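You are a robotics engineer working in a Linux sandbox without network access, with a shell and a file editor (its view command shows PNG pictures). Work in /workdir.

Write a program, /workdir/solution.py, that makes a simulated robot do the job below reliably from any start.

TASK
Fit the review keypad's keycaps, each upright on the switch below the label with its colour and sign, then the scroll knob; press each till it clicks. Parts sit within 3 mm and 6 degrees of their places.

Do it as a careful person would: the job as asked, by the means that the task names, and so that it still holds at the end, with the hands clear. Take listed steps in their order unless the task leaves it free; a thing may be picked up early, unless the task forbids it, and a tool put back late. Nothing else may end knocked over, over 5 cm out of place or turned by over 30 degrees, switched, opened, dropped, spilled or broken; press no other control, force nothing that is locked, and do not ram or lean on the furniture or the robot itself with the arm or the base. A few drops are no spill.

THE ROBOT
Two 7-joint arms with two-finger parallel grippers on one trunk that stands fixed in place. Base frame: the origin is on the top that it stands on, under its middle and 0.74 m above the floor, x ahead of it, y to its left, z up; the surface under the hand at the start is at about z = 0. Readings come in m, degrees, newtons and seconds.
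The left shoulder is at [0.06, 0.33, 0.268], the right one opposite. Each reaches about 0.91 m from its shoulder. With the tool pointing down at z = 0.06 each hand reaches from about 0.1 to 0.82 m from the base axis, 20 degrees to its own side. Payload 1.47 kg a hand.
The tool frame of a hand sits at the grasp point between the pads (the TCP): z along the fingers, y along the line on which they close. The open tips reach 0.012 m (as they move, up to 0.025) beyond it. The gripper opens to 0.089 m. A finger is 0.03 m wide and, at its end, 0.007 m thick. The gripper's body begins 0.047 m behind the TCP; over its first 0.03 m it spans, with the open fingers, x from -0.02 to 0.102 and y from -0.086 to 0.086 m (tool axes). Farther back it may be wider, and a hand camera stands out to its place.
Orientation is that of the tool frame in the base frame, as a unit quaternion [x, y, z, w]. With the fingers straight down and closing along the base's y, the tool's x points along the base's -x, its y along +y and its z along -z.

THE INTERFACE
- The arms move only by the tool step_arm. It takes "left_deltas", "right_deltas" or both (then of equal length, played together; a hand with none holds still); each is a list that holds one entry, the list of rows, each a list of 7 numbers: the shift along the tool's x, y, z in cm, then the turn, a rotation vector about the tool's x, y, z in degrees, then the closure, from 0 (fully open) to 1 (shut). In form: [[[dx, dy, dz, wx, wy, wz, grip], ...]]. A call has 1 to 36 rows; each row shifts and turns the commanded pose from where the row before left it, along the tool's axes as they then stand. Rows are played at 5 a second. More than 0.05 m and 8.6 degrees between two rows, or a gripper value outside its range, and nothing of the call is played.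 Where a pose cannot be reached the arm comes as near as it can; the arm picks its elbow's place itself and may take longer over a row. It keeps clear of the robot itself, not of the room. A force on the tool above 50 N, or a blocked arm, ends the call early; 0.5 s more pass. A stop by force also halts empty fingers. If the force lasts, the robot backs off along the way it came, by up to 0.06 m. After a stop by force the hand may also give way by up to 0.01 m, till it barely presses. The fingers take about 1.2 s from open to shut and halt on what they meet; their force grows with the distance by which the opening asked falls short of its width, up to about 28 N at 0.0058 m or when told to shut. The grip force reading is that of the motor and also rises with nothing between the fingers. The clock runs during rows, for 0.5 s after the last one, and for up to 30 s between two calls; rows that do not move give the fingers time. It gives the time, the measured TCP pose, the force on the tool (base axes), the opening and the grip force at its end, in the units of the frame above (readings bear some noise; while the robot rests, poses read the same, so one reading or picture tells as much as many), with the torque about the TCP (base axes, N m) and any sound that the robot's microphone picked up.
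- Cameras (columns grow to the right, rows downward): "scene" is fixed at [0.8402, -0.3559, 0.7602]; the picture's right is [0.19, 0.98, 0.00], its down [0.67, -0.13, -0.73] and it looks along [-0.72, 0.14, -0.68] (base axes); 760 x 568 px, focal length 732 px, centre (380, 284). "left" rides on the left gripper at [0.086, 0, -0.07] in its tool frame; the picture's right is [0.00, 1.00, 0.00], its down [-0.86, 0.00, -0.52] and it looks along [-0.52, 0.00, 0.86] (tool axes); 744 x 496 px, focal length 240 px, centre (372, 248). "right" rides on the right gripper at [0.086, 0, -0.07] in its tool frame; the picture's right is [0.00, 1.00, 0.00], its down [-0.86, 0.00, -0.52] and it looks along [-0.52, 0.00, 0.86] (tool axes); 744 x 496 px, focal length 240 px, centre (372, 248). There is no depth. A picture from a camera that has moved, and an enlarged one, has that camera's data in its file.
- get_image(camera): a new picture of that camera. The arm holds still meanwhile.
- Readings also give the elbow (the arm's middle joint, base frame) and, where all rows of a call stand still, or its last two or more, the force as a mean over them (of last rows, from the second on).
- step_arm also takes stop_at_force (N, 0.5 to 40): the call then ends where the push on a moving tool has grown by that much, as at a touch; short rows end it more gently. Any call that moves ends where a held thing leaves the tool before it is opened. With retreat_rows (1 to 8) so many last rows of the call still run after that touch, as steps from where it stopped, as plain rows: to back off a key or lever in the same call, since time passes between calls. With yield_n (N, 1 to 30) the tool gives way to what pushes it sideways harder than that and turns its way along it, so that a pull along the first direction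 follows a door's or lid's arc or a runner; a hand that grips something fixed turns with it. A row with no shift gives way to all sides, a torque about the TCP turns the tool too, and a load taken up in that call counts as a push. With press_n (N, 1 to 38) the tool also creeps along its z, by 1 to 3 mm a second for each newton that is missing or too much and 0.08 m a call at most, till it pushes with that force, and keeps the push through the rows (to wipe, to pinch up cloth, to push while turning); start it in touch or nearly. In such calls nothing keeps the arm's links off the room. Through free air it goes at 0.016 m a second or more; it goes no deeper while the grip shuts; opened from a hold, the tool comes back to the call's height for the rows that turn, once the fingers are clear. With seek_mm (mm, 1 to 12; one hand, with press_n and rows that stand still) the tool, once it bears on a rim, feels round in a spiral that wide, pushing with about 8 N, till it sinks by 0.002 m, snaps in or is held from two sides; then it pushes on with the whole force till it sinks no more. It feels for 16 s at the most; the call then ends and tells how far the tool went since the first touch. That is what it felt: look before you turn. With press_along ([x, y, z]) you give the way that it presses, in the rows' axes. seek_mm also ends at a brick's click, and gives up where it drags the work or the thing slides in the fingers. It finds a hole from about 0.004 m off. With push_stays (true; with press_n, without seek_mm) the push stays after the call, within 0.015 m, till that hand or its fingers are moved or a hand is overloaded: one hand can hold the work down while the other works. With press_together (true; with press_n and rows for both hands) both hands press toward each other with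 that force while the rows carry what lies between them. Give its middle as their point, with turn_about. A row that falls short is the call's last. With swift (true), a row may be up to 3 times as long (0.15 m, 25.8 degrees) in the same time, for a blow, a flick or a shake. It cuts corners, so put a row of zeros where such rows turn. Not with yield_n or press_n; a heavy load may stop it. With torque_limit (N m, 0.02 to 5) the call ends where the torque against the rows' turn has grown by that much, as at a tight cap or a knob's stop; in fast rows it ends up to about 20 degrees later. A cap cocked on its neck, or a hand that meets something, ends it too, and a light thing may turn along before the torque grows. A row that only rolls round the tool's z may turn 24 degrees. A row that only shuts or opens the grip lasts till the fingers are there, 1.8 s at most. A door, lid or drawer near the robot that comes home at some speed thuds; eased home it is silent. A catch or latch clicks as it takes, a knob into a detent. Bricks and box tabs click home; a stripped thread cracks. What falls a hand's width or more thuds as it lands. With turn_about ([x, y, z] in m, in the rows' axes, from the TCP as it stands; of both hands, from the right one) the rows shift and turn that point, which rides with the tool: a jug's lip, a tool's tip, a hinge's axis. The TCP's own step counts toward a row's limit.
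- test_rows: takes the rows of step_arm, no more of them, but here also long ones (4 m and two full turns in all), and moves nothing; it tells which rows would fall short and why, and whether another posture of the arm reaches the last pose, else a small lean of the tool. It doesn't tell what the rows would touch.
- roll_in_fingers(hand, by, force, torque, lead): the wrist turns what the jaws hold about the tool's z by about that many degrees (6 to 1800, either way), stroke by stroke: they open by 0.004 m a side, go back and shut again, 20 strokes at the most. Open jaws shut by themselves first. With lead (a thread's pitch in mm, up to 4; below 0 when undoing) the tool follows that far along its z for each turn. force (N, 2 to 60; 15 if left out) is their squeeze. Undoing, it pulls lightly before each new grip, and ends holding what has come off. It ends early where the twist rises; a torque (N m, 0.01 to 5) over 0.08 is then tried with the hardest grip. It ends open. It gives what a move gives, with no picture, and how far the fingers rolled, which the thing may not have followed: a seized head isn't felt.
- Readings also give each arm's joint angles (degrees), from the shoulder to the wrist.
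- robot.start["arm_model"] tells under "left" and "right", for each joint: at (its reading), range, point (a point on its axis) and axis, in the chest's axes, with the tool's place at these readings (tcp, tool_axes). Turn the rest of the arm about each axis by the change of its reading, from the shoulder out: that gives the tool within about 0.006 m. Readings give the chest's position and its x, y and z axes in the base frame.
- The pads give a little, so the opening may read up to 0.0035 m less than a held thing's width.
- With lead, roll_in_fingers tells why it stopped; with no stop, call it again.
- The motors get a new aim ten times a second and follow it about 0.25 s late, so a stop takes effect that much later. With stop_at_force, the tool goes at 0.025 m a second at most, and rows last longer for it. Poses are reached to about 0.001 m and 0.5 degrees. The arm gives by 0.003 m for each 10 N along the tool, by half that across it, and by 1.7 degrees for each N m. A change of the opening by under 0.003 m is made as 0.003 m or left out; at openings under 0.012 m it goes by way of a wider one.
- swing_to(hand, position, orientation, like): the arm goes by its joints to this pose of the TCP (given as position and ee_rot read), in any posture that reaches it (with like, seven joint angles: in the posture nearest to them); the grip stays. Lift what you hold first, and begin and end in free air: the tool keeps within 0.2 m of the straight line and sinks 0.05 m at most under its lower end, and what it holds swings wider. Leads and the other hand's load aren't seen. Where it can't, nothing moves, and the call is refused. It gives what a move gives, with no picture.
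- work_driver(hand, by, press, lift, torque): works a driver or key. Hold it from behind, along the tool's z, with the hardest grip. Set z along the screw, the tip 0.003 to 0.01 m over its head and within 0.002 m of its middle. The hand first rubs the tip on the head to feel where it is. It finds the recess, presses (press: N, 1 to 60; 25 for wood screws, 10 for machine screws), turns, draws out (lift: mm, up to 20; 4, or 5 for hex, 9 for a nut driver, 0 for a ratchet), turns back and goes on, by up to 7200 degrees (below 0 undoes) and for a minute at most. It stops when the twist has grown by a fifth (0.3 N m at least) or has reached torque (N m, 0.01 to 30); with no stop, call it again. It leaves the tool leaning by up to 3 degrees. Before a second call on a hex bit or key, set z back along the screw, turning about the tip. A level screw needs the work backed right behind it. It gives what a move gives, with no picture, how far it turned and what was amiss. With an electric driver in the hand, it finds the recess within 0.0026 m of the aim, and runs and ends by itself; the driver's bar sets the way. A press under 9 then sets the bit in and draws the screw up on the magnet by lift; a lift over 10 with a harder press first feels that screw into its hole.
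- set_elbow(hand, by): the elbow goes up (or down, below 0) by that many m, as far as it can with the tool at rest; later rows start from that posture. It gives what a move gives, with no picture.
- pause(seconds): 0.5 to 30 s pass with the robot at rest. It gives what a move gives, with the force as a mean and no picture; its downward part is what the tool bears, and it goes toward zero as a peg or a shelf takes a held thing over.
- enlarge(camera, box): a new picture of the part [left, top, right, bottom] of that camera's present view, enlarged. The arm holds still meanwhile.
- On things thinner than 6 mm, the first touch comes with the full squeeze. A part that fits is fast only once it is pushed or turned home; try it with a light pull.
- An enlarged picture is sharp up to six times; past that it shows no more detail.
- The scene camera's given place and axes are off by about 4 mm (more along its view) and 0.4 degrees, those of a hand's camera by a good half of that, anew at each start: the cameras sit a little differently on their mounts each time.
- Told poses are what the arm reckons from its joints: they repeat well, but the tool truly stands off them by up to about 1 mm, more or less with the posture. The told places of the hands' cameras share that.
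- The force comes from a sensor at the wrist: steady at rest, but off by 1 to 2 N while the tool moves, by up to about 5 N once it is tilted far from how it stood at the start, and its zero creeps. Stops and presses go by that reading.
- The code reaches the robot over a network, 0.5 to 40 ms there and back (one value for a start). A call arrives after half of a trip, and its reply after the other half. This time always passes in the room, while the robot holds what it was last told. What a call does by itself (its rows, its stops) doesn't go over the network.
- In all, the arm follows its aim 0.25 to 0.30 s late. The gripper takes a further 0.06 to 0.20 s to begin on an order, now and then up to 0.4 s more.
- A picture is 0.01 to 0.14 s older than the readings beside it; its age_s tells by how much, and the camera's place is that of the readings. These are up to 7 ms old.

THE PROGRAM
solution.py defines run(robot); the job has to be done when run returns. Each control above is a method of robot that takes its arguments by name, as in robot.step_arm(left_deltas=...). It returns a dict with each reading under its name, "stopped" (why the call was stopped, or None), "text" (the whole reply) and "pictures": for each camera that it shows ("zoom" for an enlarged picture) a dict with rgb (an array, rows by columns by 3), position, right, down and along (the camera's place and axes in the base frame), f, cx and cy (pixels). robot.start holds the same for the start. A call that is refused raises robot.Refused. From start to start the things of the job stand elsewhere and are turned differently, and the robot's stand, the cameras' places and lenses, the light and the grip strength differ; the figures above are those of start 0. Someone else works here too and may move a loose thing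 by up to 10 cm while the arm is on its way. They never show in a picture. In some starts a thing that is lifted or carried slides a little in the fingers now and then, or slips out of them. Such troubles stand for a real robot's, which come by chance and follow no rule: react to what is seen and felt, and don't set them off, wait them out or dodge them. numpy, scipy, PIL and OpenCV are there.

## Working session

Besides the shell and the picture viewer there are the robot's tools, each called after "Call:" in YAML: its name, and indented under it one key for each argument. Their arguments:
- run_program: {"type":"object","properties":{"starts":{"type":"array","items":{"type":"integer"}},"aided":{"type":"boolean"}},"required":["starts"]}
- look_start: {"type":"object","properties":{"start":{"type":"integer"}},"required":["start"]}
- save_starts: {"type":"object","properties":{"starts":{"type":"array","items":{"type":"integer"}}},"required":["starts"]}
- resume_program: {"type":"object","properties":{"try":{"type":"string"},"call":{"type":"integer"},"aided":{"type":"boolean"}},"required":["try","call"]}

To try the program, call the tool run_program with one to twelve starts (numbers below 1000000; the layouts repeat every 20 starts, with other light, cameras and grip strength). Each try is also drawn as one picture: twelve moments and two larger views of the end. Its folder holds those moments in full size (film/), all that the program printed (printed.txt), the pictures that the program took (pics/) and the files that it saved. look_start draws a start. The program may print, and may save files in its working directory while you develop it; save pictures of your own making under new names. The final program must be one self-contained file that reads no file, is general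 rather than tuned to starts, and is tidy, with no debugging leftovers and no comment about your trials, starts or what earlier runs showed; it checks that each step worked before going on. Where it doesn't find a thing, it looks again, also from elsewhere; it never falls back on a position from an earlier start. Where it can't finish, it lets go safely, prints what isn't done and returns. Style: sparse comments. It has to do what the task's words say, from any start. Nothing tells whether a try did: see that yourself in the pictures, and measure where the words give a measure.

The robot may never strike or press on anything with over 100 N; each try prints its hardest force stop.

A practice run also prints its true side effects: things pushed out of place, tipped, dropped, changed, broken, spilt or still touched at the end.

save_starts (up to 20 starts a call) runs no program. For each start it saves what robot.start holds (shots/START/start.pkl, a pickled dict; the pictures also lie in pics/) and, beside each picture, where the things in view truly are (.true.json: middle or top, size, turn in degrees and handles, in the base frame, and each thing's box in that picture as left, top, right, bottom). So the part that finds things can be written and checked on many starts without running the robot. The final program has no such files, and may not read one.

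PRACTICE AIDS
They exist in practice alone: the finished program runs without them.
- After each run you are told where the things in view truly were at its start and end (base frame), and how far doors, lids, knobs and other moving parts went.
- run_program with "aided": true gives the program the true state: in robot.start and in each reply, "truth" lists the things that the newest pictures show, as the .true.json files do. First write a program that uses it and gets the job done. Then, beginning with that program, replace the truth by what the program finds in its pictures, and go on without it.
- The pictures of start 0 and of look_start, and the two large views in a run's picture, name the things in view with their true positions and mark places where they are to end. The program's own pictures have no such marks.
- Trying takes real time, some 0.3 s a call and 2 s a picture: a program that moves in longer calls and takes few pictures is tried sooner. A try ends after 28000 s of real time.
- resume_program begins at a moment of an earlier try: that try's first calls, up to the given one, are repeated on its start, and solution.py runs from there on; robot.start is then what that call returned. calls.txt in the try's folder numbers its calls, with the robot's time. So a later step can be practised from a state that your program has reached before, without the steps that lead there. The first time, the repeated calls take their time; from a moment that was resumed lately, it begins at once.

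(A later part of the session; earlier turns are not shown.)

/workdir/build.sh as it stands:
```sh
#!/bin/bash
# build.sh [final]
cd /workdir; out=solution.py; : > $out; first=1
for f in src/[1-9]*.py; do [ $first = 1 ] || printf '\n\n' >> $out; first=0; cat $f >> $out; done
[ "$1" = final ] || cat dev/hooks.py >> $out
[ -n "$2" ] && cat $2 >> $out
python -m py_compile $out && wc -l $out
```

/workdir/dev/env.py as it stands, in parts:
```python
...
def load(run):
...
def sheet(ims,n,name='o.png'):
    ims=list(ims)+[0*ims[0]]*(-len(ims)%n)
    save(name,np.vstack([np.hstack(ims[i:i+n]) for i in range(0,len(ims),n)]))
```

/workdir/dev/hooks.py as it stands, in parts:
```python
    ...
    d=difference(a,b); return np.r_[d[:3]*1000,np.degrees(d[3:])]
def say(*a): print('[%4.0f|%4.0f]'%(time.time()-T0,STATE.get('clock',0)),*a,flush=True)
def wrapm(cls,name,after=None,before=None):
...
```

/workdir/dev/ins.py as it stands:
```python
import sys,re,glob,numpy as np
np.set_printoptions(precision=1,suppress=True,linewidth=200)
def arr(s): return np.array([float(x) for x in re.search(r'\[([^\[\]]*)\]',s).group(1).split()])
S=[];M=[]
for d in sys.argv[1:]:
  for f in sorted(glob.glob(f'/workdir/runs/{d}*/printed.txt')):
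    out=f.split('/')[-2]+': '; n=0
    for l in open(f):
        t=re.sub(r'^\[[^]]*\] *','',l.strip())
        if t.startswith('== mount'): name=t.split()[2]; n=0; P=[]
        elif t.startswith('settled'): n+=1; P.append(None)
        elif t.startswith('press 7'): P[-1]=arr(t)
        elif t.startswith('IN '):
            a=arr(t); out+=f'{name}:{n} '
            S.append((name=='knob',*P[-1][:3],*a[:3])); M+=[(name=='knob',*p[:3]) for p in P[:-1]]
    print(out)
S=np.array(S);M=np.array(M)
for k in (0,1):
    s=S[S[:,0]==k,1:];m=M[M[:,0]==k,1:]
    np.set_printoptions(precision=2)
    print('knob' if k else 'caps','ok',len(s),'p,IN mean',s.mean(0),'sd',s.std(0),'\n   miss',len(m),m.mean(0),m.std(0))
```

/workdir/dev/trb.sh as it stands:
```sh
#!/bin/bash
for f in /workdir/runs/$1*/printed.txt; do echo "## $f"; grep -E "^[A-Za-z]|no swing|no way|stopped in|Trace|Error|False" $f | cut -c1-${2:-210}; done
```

View /workdir/dev/o.png

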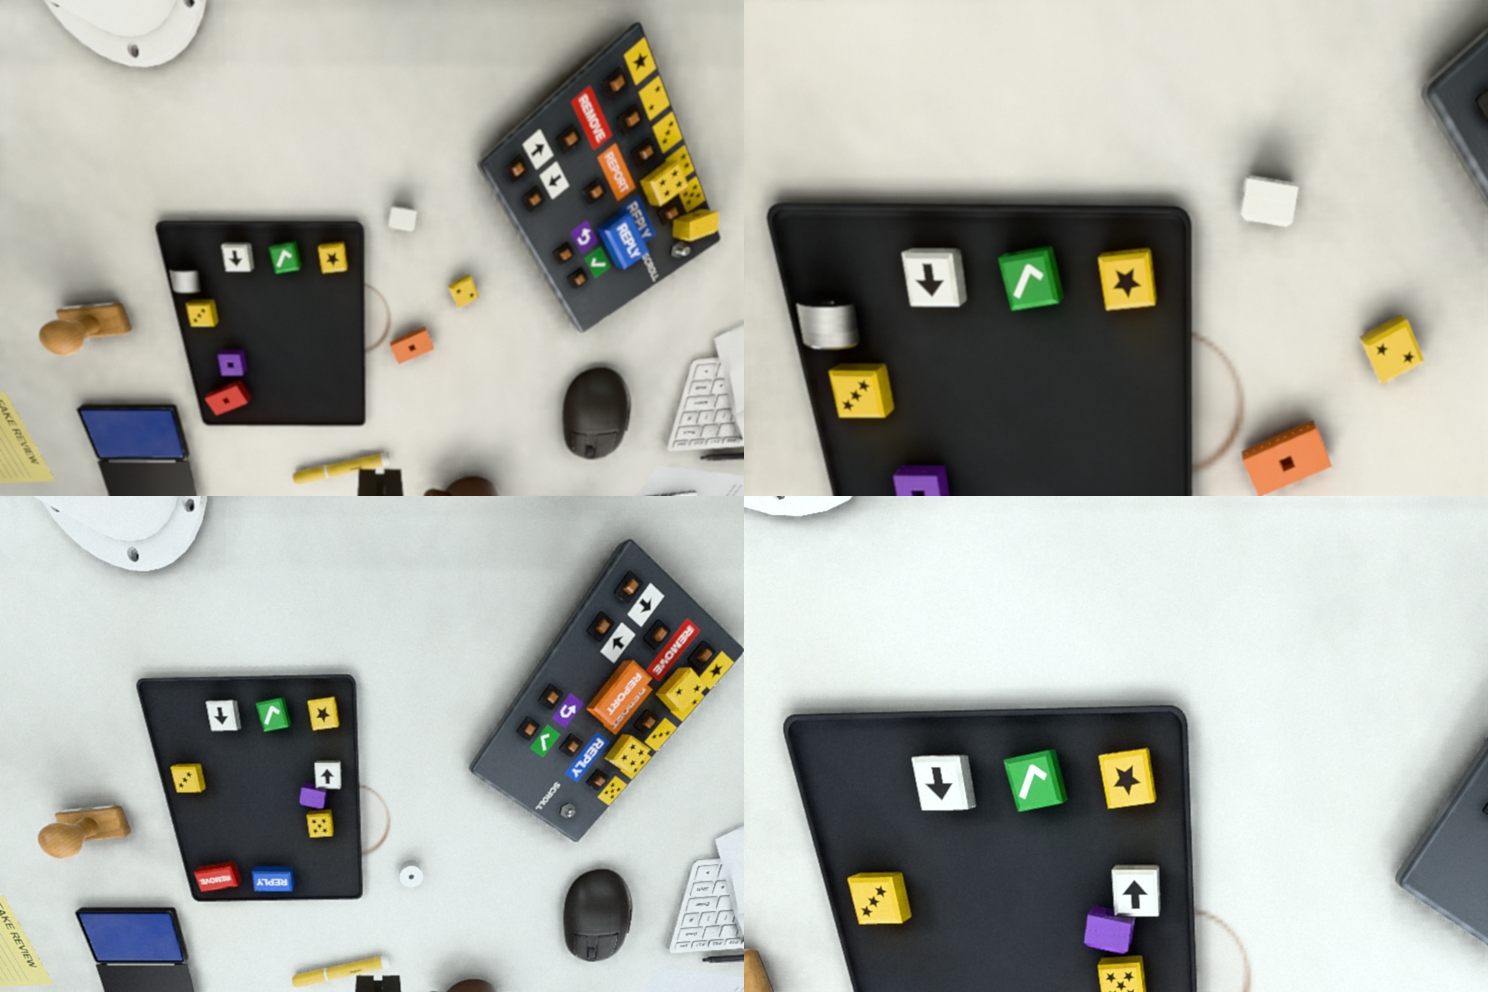

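```bash
cd /workdir && python - <<'E'
f='dev/hooks.py'; s=open(f).read()
s=s.replace("""def say(*a): print('[%4.0f|%4.0f]'%(time.time()-T0,STATE.get('clock',0)),*a,flush=True)""",
"""import builtins
LOGF=open('log.txt','w')
def say(*a): builtins.print('[%4.0f|%4.0f]'%(time.time()-T0,STATE.get('clock',0)),*a,flush=True,file=LOGF)
def print(*a): builtins.print(*a); builtins.print(*a,flush=True,file=LOGF)""")
open(f,'w').write(s)
E
sed -i 's/printed.txt/log.txt/' dev/trb.sh dev/ins.py; ./build.sh
```

```text
1327 solution.py
```

Call:
run_program:
  starts: [60,61,62,67,71,72,73,74,75,76,78,79]

```text
start 60: the program ran to its end; ended at 559 s after 502 calls; force stops 0; side effects: none; picture: runs/021_start60/film.png
truly, at the start (base frame, m): review keypad middle [0.196, -0.027, 0.017], turned 169.0 degrees; one-star keycap middle [0.253, -0.178, 0.012], turned -86.0 degrees; two-star keycap middle [0.355, -0.269, 0.012], turned -100.0 degrees; three-star keycap middle [0.301, -0.311, 0.012], turned -2.0 degrees; four-star keycap middle [0.304, -0.223, 0.012], turned -88.0 degrees; five-star keycap middle [0.357, -0.181, 0.012], turned -97.0 degrees; remove keycap middle [0.405, -0.308, 0.012], turned -89.0 degrees; report keycap middle [0.409, -0.188, 0.012], turned -96.0 degrees; reply keycap middle [0.407, -0.248, 0.012], turned -92.0 degrees; up keycap middle [0.251, -0.266, 0.012], turned -92.0 degrees; down keycap middle [0.305, -0.179, 0.012], turned -92.0 degrees; undo keycap middle [0.353, -0.313, 0.012], turned 178.0 degrees; done keycap middle [0.252, -0.222, 0.012], turned -83.0 degrees; scroll knob middle [0.249, -0.31, 0.013], turned -92.0 degrees; desk fan vanes middle [0.687, -0.544, 0.265], turned to 0.0 degrees (shut 0.0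, open 180.0); rubber stamp middle [0.32, -0.43, 0.039], turned -85.0 degrees
truly, at the end (base frame, m): review keypad middle [0.196, -0.027, 0.017], turned 169.0 degrees; one-star keycap middle [0.26, -0.077, 0.032], turned 169.0 degrees; two-star keycap middle [0.233, -0.071, 0.032], turned 169.0 degrees; three-star keycap middle [0.205, -0.066, 0.032], turned 169.0 degrees; four-star keycap middle [0.178, -0.061, 0.032], turned 169.0 degrees; five-star keycap middle [0.15, -0.056, 0.032], turned 170.0 degrees; remove keycap middle [0.259, -0.034, 0.032], turned 169.0 degrees; report keycap middle [0.213, -0.025, 0.032], turned 169.0 degrees; reply keycap middle [0.167, -0.016, 0.032], turned 169.0 degrees; up keycap middle [0.276, 0.006, 0.032], turned 169.0 degrees; down keycap middle [0.248, 0.011, 0.032], turned 169.0 degrees; undo keycap middle [0.193, 0.022, 0.032], turned 169.0 degrees; done keycap middle [0.166, 0.027, 0.032], turned 168.0 degrees; scroll knob middle [0.116, -0.045, 0.033], turned -13.0 degrees; keycap tray middle [0.329, -0.246, 0.004], turned -92.0 degrees; note sheet middle [0.352, 0.319, 0.009], its own corners [[0.335, 0.211, 0.003], [0.452, 0.276, 0.012], [0.369, 0.427, 0.012], [0.252, 0.361, 0.001]], 100% lying open
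truly, parts that move: desk fan vanes turns from 0 (shut) to 180 (open) degrees: 0 at the start, 0 to 0 on the way, 0 at the end; left mouse button slides from 0 (shut) to 1 (open) mm: -0 at the start, -0 to -0 on the way, -0 at the end; right arrow key slides from 0 (shut) to 1 (open) mm: -0 at the start, -0 to -0 on the way, -0 at the end; right mouse button slides from 0 (shut) to 1 (open) mm: -0 at the start, -0 to -0 on the way, -0 at the end

start 61: the program ran to its end; ended at 552 s after 490 calls; force stops 0; side effects: none; picture: runs/021_start61/film.png
truly, at the start (base frame, m): review keypad middle [0.195, -0.009, 0.017], turned -17.0 degrees; one-star keycap middle [0.247, -0.177, 0.012], turned -83.0 degrees; two-star keycap middle [0.353, -0.263, 0.012], turned -97.0 degrees; three-star keycap middle [0.302, -0.308, 0.012], turned 1.0 degrees; four-star keycap middle [0.3, -0.22, 0.012], turned -85.0 degrees; five-star keycap middle [0.351, -0.175, 0.012], turned -94.0 degrees; remove keycap middle [0.406, -0.299, 0.012], turned -86.0 degrees; report keycap middle [0.403, -0.179, 0.012], turned -93.0 degrees; reply keycap middle [0.405, -0.239, 0.012], turned -89.0 degrees; up keycap middle [0.249, -0.265, 0.012], turned -89.0 degrees; down keycap middle [0.299, -0.176, 0.012], turned -89.0 degrees; undo keycap middle [0.354, -0.307, 0.012], turned -179.0 degrees; done keycap middle [0.248, -0.221, 0.012], turned -80.0 degrees; scroll knob middle [0.25, -0.309, 0.013], turned -89.0 degrees; mug middle [0.549, -0.04, 0.038], turned -115.0 degrees; highlighter middle [0.505, -0.19, 0.009], turned -75.0 degrees
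truly, at the end (base frame, m): review keypad middle [0.195, -0.009, 0.017], turned -17.0 degrees; one-star keycap middle [0.136, 0.047, 0.032], turned -17.0 degrees; two-star keycap middle [0.163, 0.039, 0.032], turned -16.0 degrees; three-star keycap middle [0.19, 0.031, 0.032], turned -17.0 degrees; four-star keycap middle [0.217, 0.023, 0.032], turned -16.0 degrees; five-star keycap middle [0.244, 0.015, 0.032], turned -16.0 degrees; remove keycap middle [0.133, 0.004, 0.032], turned -16.0 degrees; report keycap middle [0.178, -0.009, 0.032], turned -17.0 degrees; reply keycap middle [0.223, -0.023, 0.032], turned -17.0 degrees; up keycap middle [0.112, -0.034, 0.032], turned -16.0 degrees; down keycap middle [0.139, -0.042, 0.032], turned -17.0 degrees; undo keycap middle [0.193, -0.058, 0.032], turned -17.0 degrees; done keycap middle [0.22, -0.066, 0.032], turned -17.0 degrees; scroll knob middle [0.276, 0.001, 0.033], turned -16.0 degrees; computer mouse middle [0.425, 0.106, 0.018], turned -77.0 degrees; left mouse button middle [0.455, 0.11, 0.031], slid to -0.0 (shut 0.0, open 0.001)
truly, parts that move: left mouse button slides from 0 (shut) to 1 (open) mm: -0 at the start, -0 to -0 on the way, -0 at the end; right arrow key slides from 0 (shut) to 1 (open) mm: -0 at the start, -0 to -0 on the way, -0 at the end; right mouse button slides from 0 (shut) to 1 (open) mm: -0 at the start, -0 to -0 on the way, -0 at the end

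start 62: the program ran to its end; ended at 556 s after 493 calls; force stops 0; side effects: none; picture: runs/021_start62/film.png
truly, at the start (base frame, m): review keypad middle [0.21, -0.044, 0.017], turned 1.0 degrees; one-star keycap middle [0.229, -0.195, 0.012], turned -73.0 degrees; two-star keycap middle [0.347, -0.262, 0.012], turned -87.0 degrees; three-star keycap middle [0.304, -0.315, 0.012], turned 11.0 degrees; four-star keycap middle [0.288, -0.228, 0.012], turned -75.0 degrees; five-star keycap middle [0.331, -0.175, 0.012], turned -84.0 degrees; remove keycap middle [0.405, -0.289, 0.012], turned -76.0 degrees; report keycap middle [0.383, -0.171, 0.012], turned -83.0 degrees; reply keycap middle [0.394, -0.23, 0.012], turned -79.0 degrees; up keycap middle [0.245, -0.281, 0.012], turned -79.0 degrees; down keycap middle [0.28, -0.185, 0.012], turned -79.0 degrees; undo keycap middle [0.355, -0.305, 0.012], turned -169.0 degrees; done keycap middle [0.237, -0.238, 0.012], turned -70.0 degrees; scroll knob middle [0.253, -0.324, 0.013], turned -79.0 degrees; rubber stamp middle [0.32, -0.43, 0.039], turned -85.0 degrees; index card middle [0.29, -0.59, 0.0], turned -6.0 degrees
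truly, at the end (base frame, m): review keypad middle [0.21, -0.044, 0.017], turned 1.0 degrees; one-star keycap middle [0.138, -0.008, 0.032], turned 1.0 degrees; two-star keycap middle [0.166, -0.008, 0.032], turned 1.0 degrees; three-star keycap middle [0.194, -0.007, 0.032], turned 1.0 degrees; four-star keycap middle [0.222, -0.007, 0.032], turned 1.0 degrees; five-star keycap middle [0.25, -0.007, 0.032], turned 1.0 degrees; remove keycap middle [0.147, -0.05, 0.032], turned 1.0 degrees; report keycap middle [0.194, -0.049, 0.032], turned 1.0 degrees; reply keycap middle [0.241, -0.049, 0.032], turned 1.0 degrees; up keycap middle [0.139, -0.092, 0.032], turned 0.0 degrees; down keycap middle [0.167, -0.092, 0.032], turned 0.0 degrees; undo keycap middle [0.223, -0.091, 0.032], turned 1.0 degrees; done keycap middle [0.251, -0.091, 0.032], turned 0.0 degrees; scroll knob middle [0.285, -0.01, 0.033], turned 11.0 degrees; computer mouse middle [0.425, 0.106, 0.018], turned -77.0 degrees; keycap tray middle [0.318, -0.245, 0.004], turned -79.0 degrees
truly, parts that move: left mouse button slides from 0 (shut) to 1 (open) mm: -0 at the start, -0 to -0 on the way, -0 at the end; right mouse button slides from 0 (shut) to 1 (open) mm: -0 at the start, -0 to -0 on the way, -0 at the end

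start 67: the program ran to its end; ended at 660 s after 573 calls; force stops 0; side effects: none; picture: runs/021_start67/film.png
truly, at the start (base frame, m): review keypad middle [0.348, -0.038, 0.017], turned -6.0 degrees; one-star keycap middle [0.212, -0.186, 0.012], turned -81.0 degrees; two-star keycap middle [0.32, -0.267, 0.012], turned -95.0 degrees; three-star keycap middle [0.271, -0.314, 0.012], turned 3.0 degrees; four-star keycap middle [0.266, -0.226, 0.012], turned -83.0 degrees; five-star keycap middle [0.315, -0.18, 0.012], turned -92.0 degrees; remove keycap middle [0.375, -0.302, 0.012], turned -84.0 degrees; report keycap middle [0.368, -0.183, 0.012], turned -91.0 degrees; reply keycap middle [0.371, -0.243, 0.012], turned -87.0 degrees; up keycap middle [0.217, -0.273, 0.012], turned -87.0 degrees; down keycap middle [0.264, -0.183, 0.012], turned -87.0 degrees; undo keycap middle [0.323, -0.311, 0.012], turned -177.0 degrees; done keycap middle [0.214, -0.229, 0.012], turned -78.0 degrees; scroll knob middle [0.219, -0.317, 0.013], turned -87.0 degrees; mug middle [0.549, -0.04, 0.038], turned -115.0 degrees; left mouse button middle [0.455, 0.11, 0.031], slid to -0.0 (shut 0.0, open 0.001)
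truly, at the end (base frame, m): review keypad middle [0.348, -0.038, 0.017], turned -6.0 degrees; one-star keycap middle [0.281, 0.007, 0.032], turned -6.0 degrees; two-star keycap middle [0.308, 0.004, 0.032], turned -5.0 degrees; three-star keycap middle [0.336, 0.001, 0.032], turned -6.0 degrees; four-star keycap middle [0.364, -0.002, 0.032], turned -6.0 degrees; five-star keycap middle [0.392, -0.005, 0.032], turned -6.0 degrees; remove keycap middle [0.285, -0.036, 0.032], turned -6.0 degrees; report keycap middle [0.332, -0.041, 0.032], turned -6.0 degrees; reply keycap middle [0.379, -0.046, 0.032], turned -6.0 degrees; up keycap middle [0.272, -0.077, 0.032], turned -6.0 degrees; down keycap middle [0.3, -0.08, 0.032], turned -6.0 degrees; undo keycap middle [0.355, -0.086, 0.032], turned -5.0 degrees; done keycap middle [0.383, -0.089, 0.032], turned -6.0 degrees; scroll knob middle [0.426, -0.013, 0.033], turned -47.0 degrees; right mouse button middle [0.46, 0.089, 0.023], slid to -0.0 (shut 0.0, open 0.001); left mouse button middle [0.455, 0.11, 0.031], slid to -0.0 (shut 0.0, open 0.001)
truly, parts that move: left mouse button slides from 0 (shut) to 1 (open) mm: -0 at the start, -0 to -0 on the way, -0 at the end; right mouse button slides from 0 (shut) to 1 (open) mm: -0 at the start, -0 to -0 on the way, -0 at the end; scroll wheel turns from 0 (shut) to 360 (open) degrees: 0 at the start, 0 to 0 on the way, 0 at the end

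start 71: the program ran to its end; ended at 627 s after 578 calls; force stops 0; side effects: none; picture: runs/021_start71/film.png
truly, at the start (base frame, m): review keypad middle [0.209, 0.017, 0.017], turned 161.0 degrees; one-star keycap middle [0.245, -0.191, 0.012], turned -82.0 degrees; two-star keycap middle [0.352, -0.276, 0.012], turned -96.0 degrees; three-star keycap middle [0.301, -0.322, 0.012], turned 2.0 degrees; four-star keycap middle [0.298, -0.234, 0.012], turned -84.0 degrees; five-star keycap middle [0.349, -0.188, 0.012], turned -93.0 degrees; remove keycap middle [0.405, -0.312, 0.012], turned -85.0 degrees; report keycap middle [0.401, -0.192, 0.012], turned -92.0 degrees; reply keycap middle [0.403, -0.252, 0.012], turned -88.0 degrees; up keycap middle [0.248, -0.279, 0.012], turned -88.0 degrees; down keycap middle [0.297, -0.19, 0.012], turned -88.0 degrees; undo keycap middle [0.353, -0.32, 0.012], turned -178.0 degrees; done keycap middle [0.246, -0.235, 0.012], turned -79.0 degrees; scroll knob middle [0.249, -0.323, 0.013], turned -88.0 degrees; mug middle [0.549, -0.04, 0.038], turned -115.0 degrees; right mouse button middle [0.46, 0.089, 0.023], slid to -0.0 (shut 0.0, open 0.001)
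truly, at the end (base frame, m): review keypad middle [0.209, 0.017, 0.017], turned 161.0 degrees; one-star keycap middle [0.265, -0.042, 0.032], turned 161.0 degrees; two-star keycap middle [0.238, -0.033, 0.032], turned 161.0 degrees; three-star keycap middle [0.212, -0.023, 0.032], turned 160.0 degrees; four-star keycap middle [0.186, -0.014, 0.032], turned 161.0 degrees; five-star keycap middle [0.159, -0.005, 0.032], turned 161.0 degrees; remove keycap middle [0.27, 0.001, 0.032], turned 161.0 degrees; report keycap middle [0.226, 0.016, 0.032], turned 161.0 degrees; reply keycap middle [0.182, 0.032, 0.032], turned 161.0 degrees; up keycap middle [0.293, 0.037, 0.032], turned 160.0 degrees; down keycap middle [0.266, 0.046, 0.032], turned 160.0 degrees; undo keycap middle [0.213, 0.065, 0.032], turned 160.0 degrees; done keycap middle [0.187, 0.074, 0.032], turned 160.0 degrees; scroll knob middle [0.127, 0.011, 0.033], turned -17.0 degrees; keycap tray middle [0.325, -0.255, 0.004], turned -88.0 degrees; mouse back button middle [0.416, 0.129, 0.027], slid to -0.0 (shut 0.0, open 0.001)
truly, parts that move: right mouse button slides from 0 (shut) to 1 (open) mm: -0 at the start, -0 to -0 on the way, -0 at the end; desk fan vanes turns from 0 (shut) to 180 (open) degrees: 0 at the start, 0 to 0 on the way, 0 at the end; mouse back button slides from 0 (shut) to 1 (open) mm: -0 at the start, -0 to -0 on the way, -0 at the end; right arrow key slides from 0 (shut) to 1 (open) mm: -0 at the start, -0 to -0 on the way, -0 at the end
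five: it isn't where it was

start 72: the program ran to its end; ended at 573 s after 512 calls; force stops 0; side effects: none; picture: runs/021_start72/film.png
truly, at the start (base frame, m): review keypad middle [0.306, -0.112, 0.017], turned 168.0 degrees; one-star keycap middle [0.214, -0.259, 0.012], turned -84.0 degrees; two-star keycap middle [0.317, -0.347, 0.012], turned -98.0 degrees; three-star keycap middle [0.265, -0.391, 0.012], turned 0.0 degrees; four-star keycap middle [0.266, -0.303, 0.012], turned -86.0 degrees; five-star keycap middle [0.318, -0.259, 0.012], turned -95.0 degrees; remove keycap middle [0.369, -0.385, 0.012], turned -87.0 degrees; report keycap middle [0.37, -0.265, 0.012], turned -94.0 degrees; reply keycap middle [0.369, -0.325, 0.012], turned -90.0 degrees; up keycap middle [0.213, -0.347, 0.012], turned -90.0 degrees; down keycap middle [0.266, -0.259, 0.012], turned -90.0 degrees; undo keycap middle [0.317, -0.391, 0.012], turned 180.0 degrees; done keycap middle [0.214, -0.303, 0.012], turned -81.0 degrees; scroll knob middle [0.213, -0.391, 0.013], turned -90.0 degrees; rubber stamp middle [0.32, -0.48, 0.039], turned -85.0 degrees; mug middle [0.549, -0.09, 0.038], turned -115.0 degrees
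truly, at the end (base frame, m): review keypad middle [0.306, -0.112, 0.017], turned 168.0 degrees; one-star keycap middle [0.369, -0.163, 0.032], turned 168.0 degrees; two-star keycap middle [0.341, -0.157, 0.032], turned 168.0 degrees; three-star keycap middle [0.314, -0.152, 0.032], turned 168.0 degrees; four-star keycap middle [0.286, -0.146, 0.032], turned 168.0 degrees; five-star keycap middle [0.259, -0.14, 0.032], turned 168.0 degrees; remove keycap middle [0.369, -0.12, 0.032], turned 168.0 degrees; report keycap middle [0.323, -0.11, 0.032], turned 168.0 degrees; reply keycap middle [0.277, -0.101, 0.032], turned 168.0 degrees; up keycap middle [0.386, -0.081, 0.032], turned 168.0 degrees; down keycap middle [0.359, -0.075, 0.032], turned 168.0 degrees; undo keycap middle [0.304, -0.064, 0.032], turned 168.0 degrees; done keycap middle [0.277, -0.058, 0.032], turned 168.0 degrees; scroll knob middle [0.226, -0.129, 0.033], turned -13.0 degrees; keycap tray middle [0.291, -0.325, 0.004], turned -90.0 degrees; highlighter middle [0.505, -0.24, 0.009], turned -75.0 degrees
truly, parts that move: right mouse button slides from 0 (shut) to 1 (open) mm: -0 at the start, -0 to -0 on the way, -0 at the end; scroll wheel turns from 0 (shut) to 360 (open) degrees: 0 at the start, 0 to 0 on the way, 0 at the end

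start 73: the program ran to its end; ended at 724 s after 654 calls; force stops 0; side effects: none; picture: runs/021_start73/film.png
truly, at the start (base frame, m): review keypad middle [0.188, -0.035, 0.017], turned 114.0 degrees; one-star keycap middle [0.189, -0.24, 0.012], turned -88.0 degrees; two-star keycap middle [0.287, -0.335, 0.012], turned -102.0 degrees; three-star keycap middle [0.232, -0.376, 0.012], turned -4.0 degrees; four-star keycap middle [0.238, -0.288, 0.012], turned -90.0 degrees; five-star keycap middle [0.293, -0.247, 0.012], turned -99.0 degrees; remove keycap middle [0.336, -0.377, 0.012], turned -91.0 degrees; report keycap middle [0.345, -0.257, 0.012], turned -98.0 degrees; reply keycap middle [0.34, -0.317, 0.012], turned -94.0 degrees; up keycap middle [0.183, -0.328, 0.012], turned -94.0 degrees; down keycap middle [0.241, -0.244, 0.012], turned -94.0 degrees; undo keycap middle [0.284, -0.379, 0.012], turned 176.0 degrees; done keycap middle [0.186, -0.284, 0.012], turned -85.0 degrees; scroll knob middle [0.18, -0.372, 0.013], turned -94.0 degrees; index card middle [0.24, -0.64, 0.0], turned -6.0 degrees; tripod lamp middle [0.704, -0.152, 0.174], turned -90.0 degrees
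truly, at the end (base frame, m): review keypad middle [0.188, -0.035, 0.017], turned 114.0 degrees; one-star keycap middle [0.184, -0.116, 0.032], turned 114.0 degrees; two-star keycap middle [0.172, -0.09, 0.032], turned 114.0 degrees; three-star keycap middle [0.161, -0.065, 0.032], turned 114.0 degrees; four-star keycap middle [0.15, -0.039, 0.032], turned 114.0 degrees; five-star keycap middle [0.138, -0.013, 0.032], turned 114.0 degrees; remove keycap middle [0.218, -0.091, 0.032], turned 114.0 degrees; report keycap middle [0.199, -0.048, 0.032], turned 114.0 degrees; reply keycap middle [0.18, -0.005, 0.032], turned 113.0 degrees; up keycap middle [0.26, -0.082, 0.032], turned 114.0 degrees; down keycap middle [0.249, -0.056, 0.032], turned 113.0 degrees; undo keycap middle [0.227, -0.005, 0.032], turned 114.0 degrees; done keycap middle [0.215, 0.02, 0.032], turned 114.0 degrees; scroll knob middle [0.128, 0.02, 0.033], turned -27.0 degrees; computer mouse middle [0.375, 0.056, 0.018], turned -77.0 degrees; mouse forward button middle [0.381, 0.082, 0.027], slid to -0.0 (shut 0.0, open 0.001)
truly, parts that move: letter f key slides from 0 (shut) to 1 (open) mm: -0 at the start, -0 to -0 on the way, -0 at the end; letter d key slides from 0 (shut) to 1 (open) mm: -0 at the start, -0 to -0 on the way, -0 at the end; mouse forward button slides from 0 (shut) to 1 (open) mm: -0 at the start, -0 to -0 on the way, -0 at the end; right mouse button slides from 0 (shut) to 1 (open) mm: -0 at the start, -0 to -0 on the way, -0 at the end; right arrow key slides from 0 (shut) to 1 (open) mm: -0 at the start, -0 to -0 on the way, -0 at the end

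start 74: the program ran to its end; ended at 572 s after 512 calls; force stops 0; side effects: none; picture: runs/021_start74/film.png
truly, at the start (base frame, m): review keypad middle [0.3, -0.039, 0.017], turned -173.0 degrees; one-star keycap middle [0.245, -0.187, 0.012], turned -80.0 degrees; two-star keycap middle [0.355, -0.268, 0.012], turned -94.0 degrees; three-star keycap middle [0.306, -0.315, 0.012], turned 4.0 degrees; four-star keycap middle [0.3, -0.228, 0.012], turned -82.0 degrees; five-star keycap middle [0.349, -0.18, 0.012], turned -91.0 degrees; remove keycap middle [0.409, -0.303, 0.012], turned -83.0 degrees; report keycap middle [0.401, -0.183, 0.012], turned -90.0 degrees; reply keycap middle [0.405, -0.243, 0.012], turned -86.0 degrees; up keycap middle [0.251, -0.275, 0.012], turned -86.0 degrees; down keycap middle [0.297, -0.184, 0.012], turned -86.0 degrees; undo keycap middle [0.357, -0.312, 0.012], turned -176.0 degrees; done keycap middle [0.248, -0.231, 0.012], turned -77.0 degrees; scroll knob middle [0.254, -0.319, 0.013], turned -86.0 degrees; mug middle [0.549, -0.04, 0.038], turned -115.0 degrees; desk fan vanes middle [0.687, -0.545, 0.265], turned to 0.0 degrees (shut 0.0, open 180.0)
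truly, at the end (base frame, m): review keypad middle [0.299, -0.039, 0.017], turned -173.0 degrees; one-star keycap middle [0.375, -0.067, 0.032], turned -172.0 degrees; two-star keycap middle [0.348, -0.071, 0.032], turned -172.0 degrees; three-star keycap middle [0.32, -0.074, 0.032], turned -173.0 degrees; four-star keycap middle [0.292, -0.078, 0.032], turned -173.0 degrees; five-star keycap middle [0.264, -0.081, 0.032], turned -173.0 degrees; remove keycap middle [0.361, -0.026, 0.032], turned -173.0 degrees; report keycap middle [0.314, -0.032, 0.032], turned -173.0 degrees; reply keycap middle [0.268, -0.039, 0.032], turned -173.0 degrees; up keycap middle [0.365, 0.016, 0.032], turned -173.0 degrees; down keycap middle [0.337, 0.013, 0.032], turned -172.0 degrees; undo keycap middle [0.281, 0.006, 0.032], turned -173.0 degrees; done keycap middle [0.254, 0.002, 0.032], turned -173.0 degrees; scroll knob middle [0.229, -0.082, 0.033], turned -33.0 degrees; keycap tray middle [0.327, -0.248, 0.004], turned -86.0 degrees; highlighter middle [0.505, -0.19, 0.009], turned -75.0 degrees
truly, parts that move: desk fan vanes turns from 0 (shut) to 180 (open) degrees: 0 at the start, 0 to 0 on the way, 0 at the end; right mouse button slides from 0 (shut) to 1 (open) mm: -0 at the start, -0 to -0 on the way, -0 at the end; mouse back button slides from 0 (shut) to 1 (open) mm: -0 at the start, -0 to -0 on the way, -0 at the end

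start 75: the program ran to its end; ended at 607 s after 540 calls; force stops 0; side effects: none; picture: runs/021_start75/film.png
truly, at the start (base frame, m): review keypad middle [0.199, -0.122, 0.017], turned -73.0 degrees; one-star keycap middle [0.241, -0.304, 0.012], turned -81.0 degrees; two-star keycap middle [0.35, -0.387, 0.012], turned -95.0 degrees; three-star keycap middle [0.3, -0.433, 0.012], turned 3.0 degrees; four-star keycap middle [0.296, -0.345, 0.012], turned -83.0 degrees; five-star keycap middle [0.345, -0.299, 0.012], turned -92.0 degrees; remove keycap middle [0.403, -0.422, 0.012], turned -84.0 degrees; report keycap middle [0.398, -0.302, 0.012], turned -91.0 degrees; reply keycap middle [0.4, -0.362, 0.012], turned -87.0 degrees; up keycap middle [0.246, -0.392, 0.012], turned -87.0 degrees; down keycap middle [0.293, -0.301, 0.012], turned -87.0 degrees; undo keycap middle [0.352, -0.431, 0.012], turned -177.0 degrees; done keycap middle [0.244, -0.348, 0.012], turned -78.0 degrees; scroll knob middle [0.248, -0.436, 0.013], turned -87.0 degrees; left mouse button middle [0.455, 0.01, 0.031], slid to -0.0 (shut 0.0, open 0.001); right mouse button middle [0.46, -0.011, 0.023], slid to -0.0 (shut 0.0, open 0.001)
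truly, at the end (base frame, m): review keypad middle [0.199, -0.122, 0.017], turned -73.0 degrees; one-star keycap middle [0.214, -0.042, 0.032], turned -73.0 degrees; two-star keycap middle [0.222, -0.069, 0.032], turned -72.0 degrees; three-star keycap middle [0.23, -0.096, 0.032], turned -73.0 degrees; four-star keycap middle [0.238, -0.123, 0.032], turned -73.0 degrees; five-star keycap middle [0.247, -0.15, 0.032], turned -73.0 degrees; remove keycap middle [0.176, -0.063, 0.032], turned -73.0 degrees; report keycap middle [0.19, -0.108, 0.032], turned -73.0 degrees; reply keycap middle [0.204, -0.153, 0.032], turned -73.0 degrees; up keycap middle [0.134, -0.067, 0.032], turned -73.0 degrees; down keycap middle [0.142, -0.094, 0.032], turned -73.0 degrees; undo keycap middle [0.158, -0.147, 0.032], turned -73.0 degrees; done keycap middle [0.166, -0.174, 0.032], turned -73.0 degrees; scroll knob middle [0.253, -0.184, 0.033], turned -25.0 degrees; computer mouse middle [0.425, 0.006, 0.018], turned -77.0 degrees; left mouse button middle [0.455, 0.01, 0.031], slid to -0.0 (shut 0.0, open 0.001)
truly, parts that move: left mouse button slides from 0 (shut) to 1 (open) mm: -0 at the start, -0 to -0 on the way, -0 at the end; right mouse button slides from 0 (shut) to 1 (open) mm: -0 at the start, -0 to -0 on the way, -0 at the end; control key slides from 0 (shut) to 1 (open) mm: -0 at the start, -0 to -0 on the way, -0 at the end; letter z key slides from 0 (shut) to 1 (open) mm: -0 at the start, -0 to -0 on the way, -0 at the end; right arrow key slides from 0 (shut) to 1 (open) mm: -0 at the start, -0 to -0 on the way, -0 at the end
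down: the fingers didn't shut on it

start 76: the program ran to its end; ended at 540 s after 492 calls; force stops 0; side effects: none; picture: runs/021_start76/film.png
truly, at the start (base frame, m): review keypad middle [0.228, -0.017, 0.017], turned -177.0 degrees; one-star keycap middle [0.251, -0.2, 0.012], turned -82.0 degrees; two-star keycap middle [0.358, -0.284, 0.012], turned -96.0 degrees; three-star keycap middle [0.307, -0.33, 0.012], turned 2.0 degrees; four-star keycap middle [0.304, -0.242, 0.012], turned -84.0 degrees; five-star keycap middle [0.354, -0.196, 0.012], turned -93.0 degrees; remove keycap middle [0.411, -0.32, 0.012], turned -85.0 degrees; report keycap middle [0.407, -0.201, 0.012], turned -92.0 degrees; reply keycap middle [0.409, -0.261, 0.012], turned -88.0 degrees; up keycap middle [0.254, -0.288, 0.012], turned -88.0 degrees; down keycap middle [0.303, -0.198, 0.012], turned -88.0 degrees; undo keycap middle [0.359, -0.328, 0.012], turned -178.0 degrees; done keycap middle [0.252, -0.244, 0.012], turned -79.0 degrees; scroll knob middle [0.255, -0.332, 0.013], turned -88.0 degrees; mug middle [0.549, -0.04, 0.038], turned -115.0 degrees; right mouse button middle [0.46, 0.089, 0.023], slid to -0.0 (shut 0.0, open 0.001)
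truly, at the end (base frame, m): review keypad middle [0.228, -0.017, 0.017], turned -177.0 degrees; one-star keycap middle [0.302, -0.05, 0.032], turned -177.0 degrees; two-star keycap middle [0.274, -0.052, 0.032], turned -176.0 degrees; three-star keycap middle [0.246, -0.053, 0.032], turned -177.0 degrees; four-star keycap middle [0.218, -0.055, 0.032], turned -177.0 degrees; five-star keycap middle [0.19, -0.056, 0.032], turned -177.0 degrees; remove keycap middle [0.291, -0.009, 0.032], turned -177.0 degrees; report keycap middle [0.244, -0.011, 0.032], turned -177.0 degrees; reply keycap middle [0.197, -0.014, 0.032], turned -177.0 degrees; up keycap middle [0.297, 0.034, 0.032], turned -177.0 degrees; down keycap middle [0.27, 0.032, 0.032], turned -177.0 degrees; undo keycap middle [0.214, 0.029, 0.032], turned -177.0 degrees; done keycap middle [0.186, 0.028, 0.032], turned -178.0 degrees; scroll knob middle [0.155, -0.054, 0.033], turned -39.0 degrees; keycap tray middle [0.331, -0.263, 0.004], turned -88.0 degrees; mouse back button middle [0.416, 0.129, 0.027], slid to -0.0 (shut 0.0, open 0.001)
truly, parts that move: right mouse button slides from 0 (shut) to 1 (open) mm: -0 at the start, -0 to -0 on the way, -0 at the end; desk fan vanes turns from 0 (shut) to 180 (open) degrees: 0 at the start, 0 to 0 on the way, 0 at the end; mouse back button slides from 0 (shut) to 1 (open) mm: -0 at the start, -0 to -0 on the way, -0 at the end

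start 78: the program ran to its end; ended at 576 s after 504 calls; force stops 0; side effects: none; picture: runs/021_start78/film.png
truly, at the start (base frame, m): review keypad middle [0.233, -0.05, 0.017], turned 6.0 degrees; one-star keycap middle [0.256, -0.197, 0.012], turned -80.0 degrees; two-star keycap middle [0.366, -0.278, 0.012], turned -94.0 degrees; three-star keycap middle [0.317, -0.325, 0.012], turned 4.0 degrees; four-star keycap middle [0.311, -0.238, 0.012], turned -82.0 degrees; five-star keycap middle [0.36, -0.19, 0.012], turned -91.0 degrees; remove keycap middle [0.42, -0.313, 0.012], turned -83.0 degrees; report keycap middle [0.412, -0.193, 0.012], turned -90.0 degrees; reply keycap middle [0.416, -0.253, 0.012], turned -86.0 degrees; up keycap middle [0.262, -0.285, 0.012], turned -86.0 degrees; down keycap middle [0.308, -0.194, 0.012], turned -86.0 degrees; undo keycap middle [0.369, -0.322, 0.012], turned -176.0 degrees; done keycap middle [0.259, -0.241, 0.012], turned -77.0 degrees; scroll knob middle [0.265, -0.329, 0.013], turned -86.0 degrees; mug middle [0.549, -0.04, 0.038], turned -115.0 degrees; right mouse button middle [0.46, 0.089, 0.023], slid to -0.0 (shut 0.0, open 0.001)
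truly, at the end (base frame, m): review keypad middle [0.233, -0.05, 0.017], turned 6.0 degrees; one-star keycap middle [0.158, -0.02, 0.032], turned 6.0 degrees; two-star keycap middle [0.186, -0.017, 0.032], turned 6.0 degrees; three-star keycap middle [0.214, -0.015, 0.032], turned 6.0 degrees; four-star keycap middle [0.242, -0.012, 0.032], turned 6.0 degrees; five-star keycap middle [0.27, -0.009, 0.032], turned 6.0 degrees; remove keycap middle [0.171, -0.061, 0.032], turned 6.0 degrees; report keycap middle [0.218, -0.056, 0.032], turned 5.0 degrees; reply keycap middle [0.265, -0.052, 0.032], turned 6.0 degrees; up keycap middle [0.166, -0.104, 0.032], turned 6.0 degrees; down keycap middle [0.194, -0.101, 0.032], turned 6.0 degrees; undo keycap middle [0.25, -0.096, 0.032], turned 6.0 degrees; done keycap middle [0.278, -0.093, 0.032], turned 5.0 degrees; scroll knob middle [0.305, -0.01, 0.033], turned -35.0 degrees; computer mouse middle [0.425, 0.106, 0.018], turned -77.0 degrees; right mouse button middle [0.46, 0.089, 0.023], slid to -0.0 (shut 0.0, open 0.001)
truly, parts that move: right mouse button slides from 0 (shut) to 1 (open) mm: -0 at the start, -0 to -0 on the way, -0 at the end; desk fan vanes turns from 0 (shut) to 180 (open) degrees: 0 at the start, 0 to 0 on the way, 0 at the end; mouse forward button slides from 0 (shut) to 1 (open) mm: -0 at the start, -0 to -0 on the way, -0 at the end

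start 79: the program ran to its end; ended at 641 s after 583 calls; force stops 0; side effects: none; picture: runs/021_start79/film.png
truly, at the start (base frame, m): review keypad middle [0.261, -0.019, 0.017], turned 89.0 degrees; one-star keycap middle [0.226, -0.176, 0.012], turned -87.0 degrees; two-star keycap middle [0.325, -0.27, 0.012], turned -101.0 degrees; three-star keycap middle [0.271, -0.311, 0.012], turned -3.0 degrees; four-star keycap middle [0.276, -0.223, 0.012], turned -89.0 degrees; five-star keycap middle [0.33, -0.182, 0.012], turned -98.0 degrees; remove keycap middle [0.375, -0.31, 0.012], turned -90.0 degrees; report keycap middle [0.382, -0.191, 0.012], turned -97.0 degrees; reply keycap middle [0.378, -0.251, 0.012], turned -93.0 degrees; up keycap middle [0.221, -0.264, 0.012], turned -93.0 degrees; down keycap middle [0.278, -0.179, 0.012], turned -93.0 degrees; undo keycap middle [0.323, -0.314, 0.012], turned 177.0 degrees; done keycap middle [0.224, -0.22, 0.012], turned -84.0 degrees; scroll knob middle [0.219, -0.308, 0.013], turned -93.0 degrees; mug middle [0.549, -0.04, 0.038], turned -115.0 degrees; highlighter middle [0.505, -0.19, 0.009], turned -75.0 degrees
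truly, at the end (base frame, m): review keypad middle [0.261, -0.019, 0.017], turned 89.0 degrees; one-star keycap middle [0.223, -0.091, 0.032], turned 89.0 degrees; two-star keycap middle [0.223, -0.063, 0.032], turned 89.0 degrees; three-star keycap middle [0.224, -0.035, 0.032], turned 90.0 degrees; four-star keycap middle [0.224, -0.007, 0.032], turned 89.0 degrees; five-star keycap middle [0.224, 0.021, 0.032], turned 89.0 degrees; remove keycap middle [0.265, -0.082, 0.032], turned 89.0 degrees; report keycap middle [0.266, -0.035, 0.032], turned 90.0 degrees; reply keycap middle [0.266, 0.012, 0.032], turned 90.0 degrees; up keycap middle [0.307, -0.092, 0.032], turned 89.0 degrees; down keycap middle [0.307, -0.064, 0.032], turned 90.0 degrees; undo keycap middle [0.308, -0.008, 0.032], turned 89.0 degrees; done keycap middle [0.308, 0.02, 0.032], turned 89.0 degrees; scroll knob middle [0.229, 0.056, 0.033], turned -49.0 degrees; computer mouse middle [0.425, 0.106, 0.018], turned -77.0 degrees; right mouse button middle [0.46, 0.089, 0.023], slid to -0.0 (shut 0.0, open 0.001)
truly, parts that move: right mouse button slides from 0 (shut) to 1 (open) mm: -0 at the start, -0 to -0 on the way, -0 at the end; left mouse button slides from 0 (shut) to 1 (open) mm: -0 at the start, -0 to -0 on the way, -0 at the end; right arrow key slides from 0 (shut) to 1 (open) mm: -0 at the start, -0 to -0 on the way, -0 at the end
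down: the fingers didn't shut on it
```

```bash
cd /workdir; ls runs/021_start60; for f in runs/021*/log.txt; do echo $f sw:$(grep -c "no swing" $f) way:$(grep -c "no way" $f) restage:$(grep -c "lay_down" $f) F:$(grep -c "False" $f) st:$(grep "stopped in" $f | grep -vc lay_down) maxpress:$(grep -oE "press [0-9]+" $f | awk '{print $2}' | sort -n | tail -1) minpad:$(grep "pad #" $f | tail -n +8| awk '{print $NF}' | sort -n | head -1) $(grep "held #" $f | python -c "
import sys,re
for l in sys.stdin:
    d=[float(x) for x in re.findall(r'\[([^\[\]]*)\]',l)[2].split()]
    if d[2]<-1.8 or abs(d[4])>3 or abs(d[0])>2: print(d[2],end=' ')
"); done; python dev/ins.py 021 2>/dev/null | sed 's/[a-z]*:1 //g'; grep -h "stopped in" runs/021*/log.txt | grep -v lay_down | cut -c1-250;  grep -h "IN?" runs/021*/log.txt runs/019*/printed.txt; cat runs/021*/log.txt runs/019*/printed.txt | grep "held #" | awk '{print $(NF-1),$NF}' | tr -d '[]' | sort -k2 -n | head -12
```

```text
calls.txt
film
film.png
log.txt
pics
printed.txt
solution.py
views.pkl
runs/021_start60/log.txt sw:0 way:0 restage:0 F:1 st:0 maxpress:24 minpad:0.93
runs/021_start61/log.txt sw:0 way:0 restage:0 F:0 st:0 maxpress:31 minpad:0.96 -1.81
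runs/021_start62/log.txt sw:0 way:0 restage:0 F:0 st:0 maxpress:24 minpad:0.94
runs/021_start67/log.txt sw:3 way:4 restage:1 F:0 st:0 maxpress:31 minpad:0.88
runs/021_start71/log.txt sw:0 way:4 restage:1 F:1 st:0 maxpress:24 minpad:0.98
runs/021_start72/log.txt sw:1 way:0 restage:0 F:1 st:0 maxpress:24 minpad:0.90 -2.91
runs/021_start73/log.txt sw:5 way:2 restage:3 F:0 st:0 maxpress:24 minpad:0.94
runs/021_start74/log.txt sw:0 way:0 restage:0 F:1 st:0 maxpress:24 minpad:0.97
runs/021_start75/log.txt sw:0 way:1 restage:1 F:0 st:0 maxpress:24 minpad:0.92
runs/021_start76/log.txt sw:0 way:0 restage:0 F:1 st:0 maxpress:24 minpad:0.96
runs/021_start78/log.txt sw:0 way:0 restage:0 F:0 st:0 maxpress:31 minpad:0.88
runs/021_start79/log.txt sw:2 way:4 restage:1 F:0 st:0 maxpress:31 minpad:0.90
021_start60: 
021_start61: 
021_start62: 
021_start67: remove:2 
021_start71: 
021_start72: 
021_start73: 
021_start74: one:3 
021_start75: 
021_start76: 
021_start78: 
021_start79: 
caps ok 144 p,IN mean [-0.11 -0.02 -1.02  0.08  0.   -1.26] sd [0.36 0.34 0.45 0.4  0.29 0.45] 
   miss 3 [ 0.2  -0.14 -5.07] [0.68 0.47 0.99]
knob ok 12 p,IN mean [ 0.21 -0.13 -0.43  0.02 -0.1  -0.39] sd [0.15 0.3  0.24 0.29 0.22 0.18] 
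   miss 0 [nan nan nan] [nan nan nan]
0 0
0 0
0.6 
0.8 
0.8 
0.8 
0.9 
0.9 
0.9 
0.9 
0.9 
0.9 
```

View /workdir/runs/021_start73/film.png

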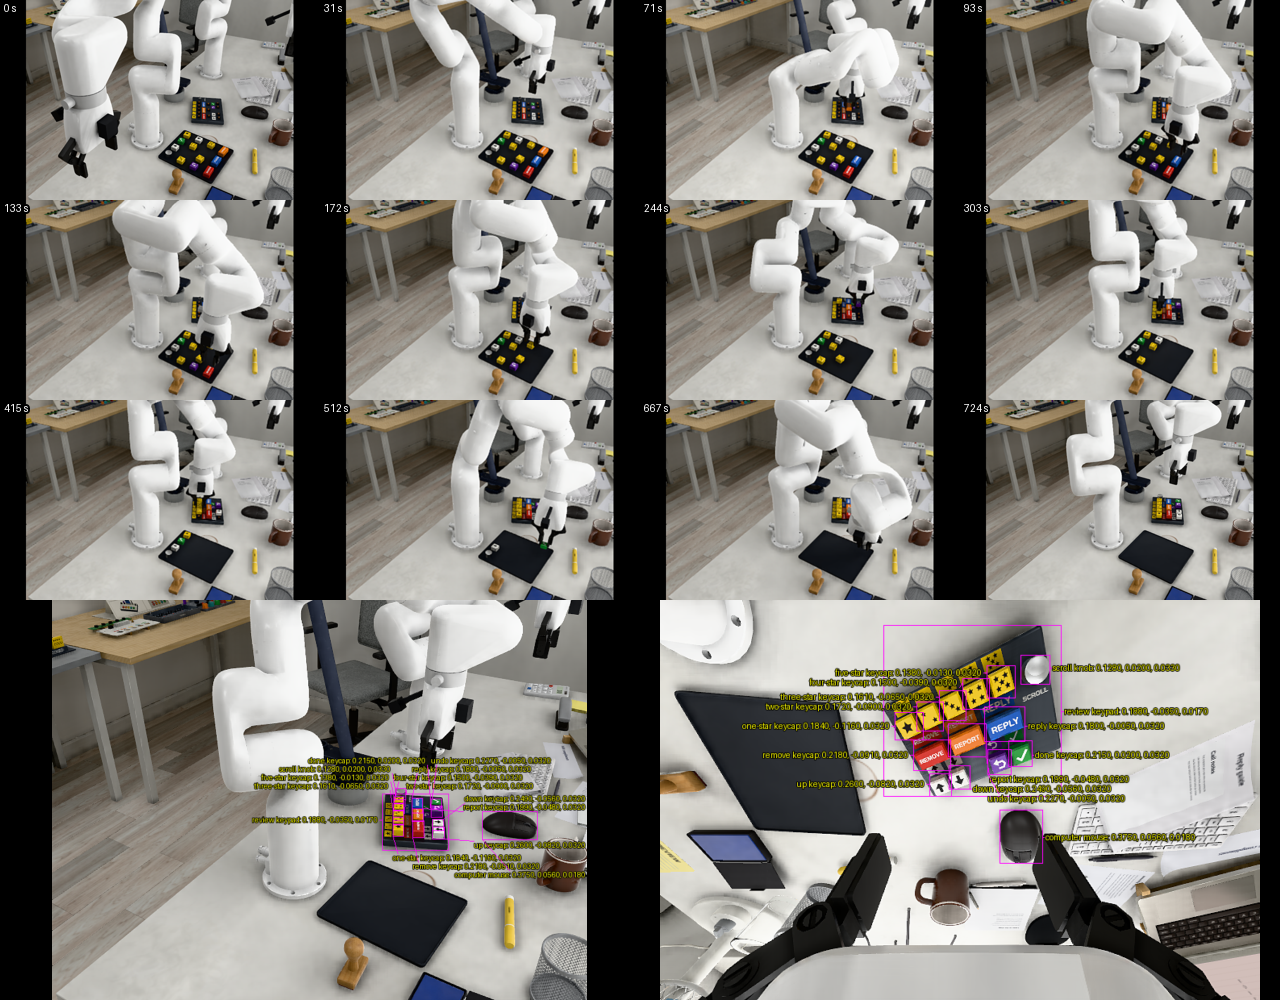

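```bash
cd /workdir && python - <<'E'
exec(open('/workdir/dev/env.py').read())
ims=[]
for r in ('021_start73','021_start78'):
    L=pickle.load(open(f'/workdir/runs/{r}/views.pkl','rb'))
    t=[l for l in L if l['part']=='knob' and l['stack'][-1:]==['take']]
    h=[l for l in L if l['part']=='knob' and l['stack'][-1:]==['measure_held']]
    ims+=[cv2.imdecode(t[-1]['png'],1),cv2.imdecode(h[0]['png'],1)]
sheet(ims,2)
E
grep -o '"name": "scroll knob"[^}]*}' start0/pics/*.true.json shots/0/pics/*.true.json 2>/dev/null | head -2 | cut -c1-700; ls pics start0/pics | head -20
```

```text
shots/0/pics/000_left.true.json:"name": "scroll knob", "centre": [0.249, -0.31, 0.013], "size": [0.024, 0.024, 0.018], "yaw": -92.0, "tilt": 0, "foot_top_z": [0.004, 0.022]}
shots/0/pics/000_right.true.json:"name": "scroll knob", "centre": [0.249, -0.31, 0.013], "size": [0.024, 0.024, 0.018], "yaw": -92.0, "tilt": 0, "foot_top_z": [0.004, 0.022], "box": [511, 20, 539, 50]}
pics:

start0/pics:
000_left.json
000_left.png
000_right.json
000_right.png
000_scene.json
000_scene.png
```

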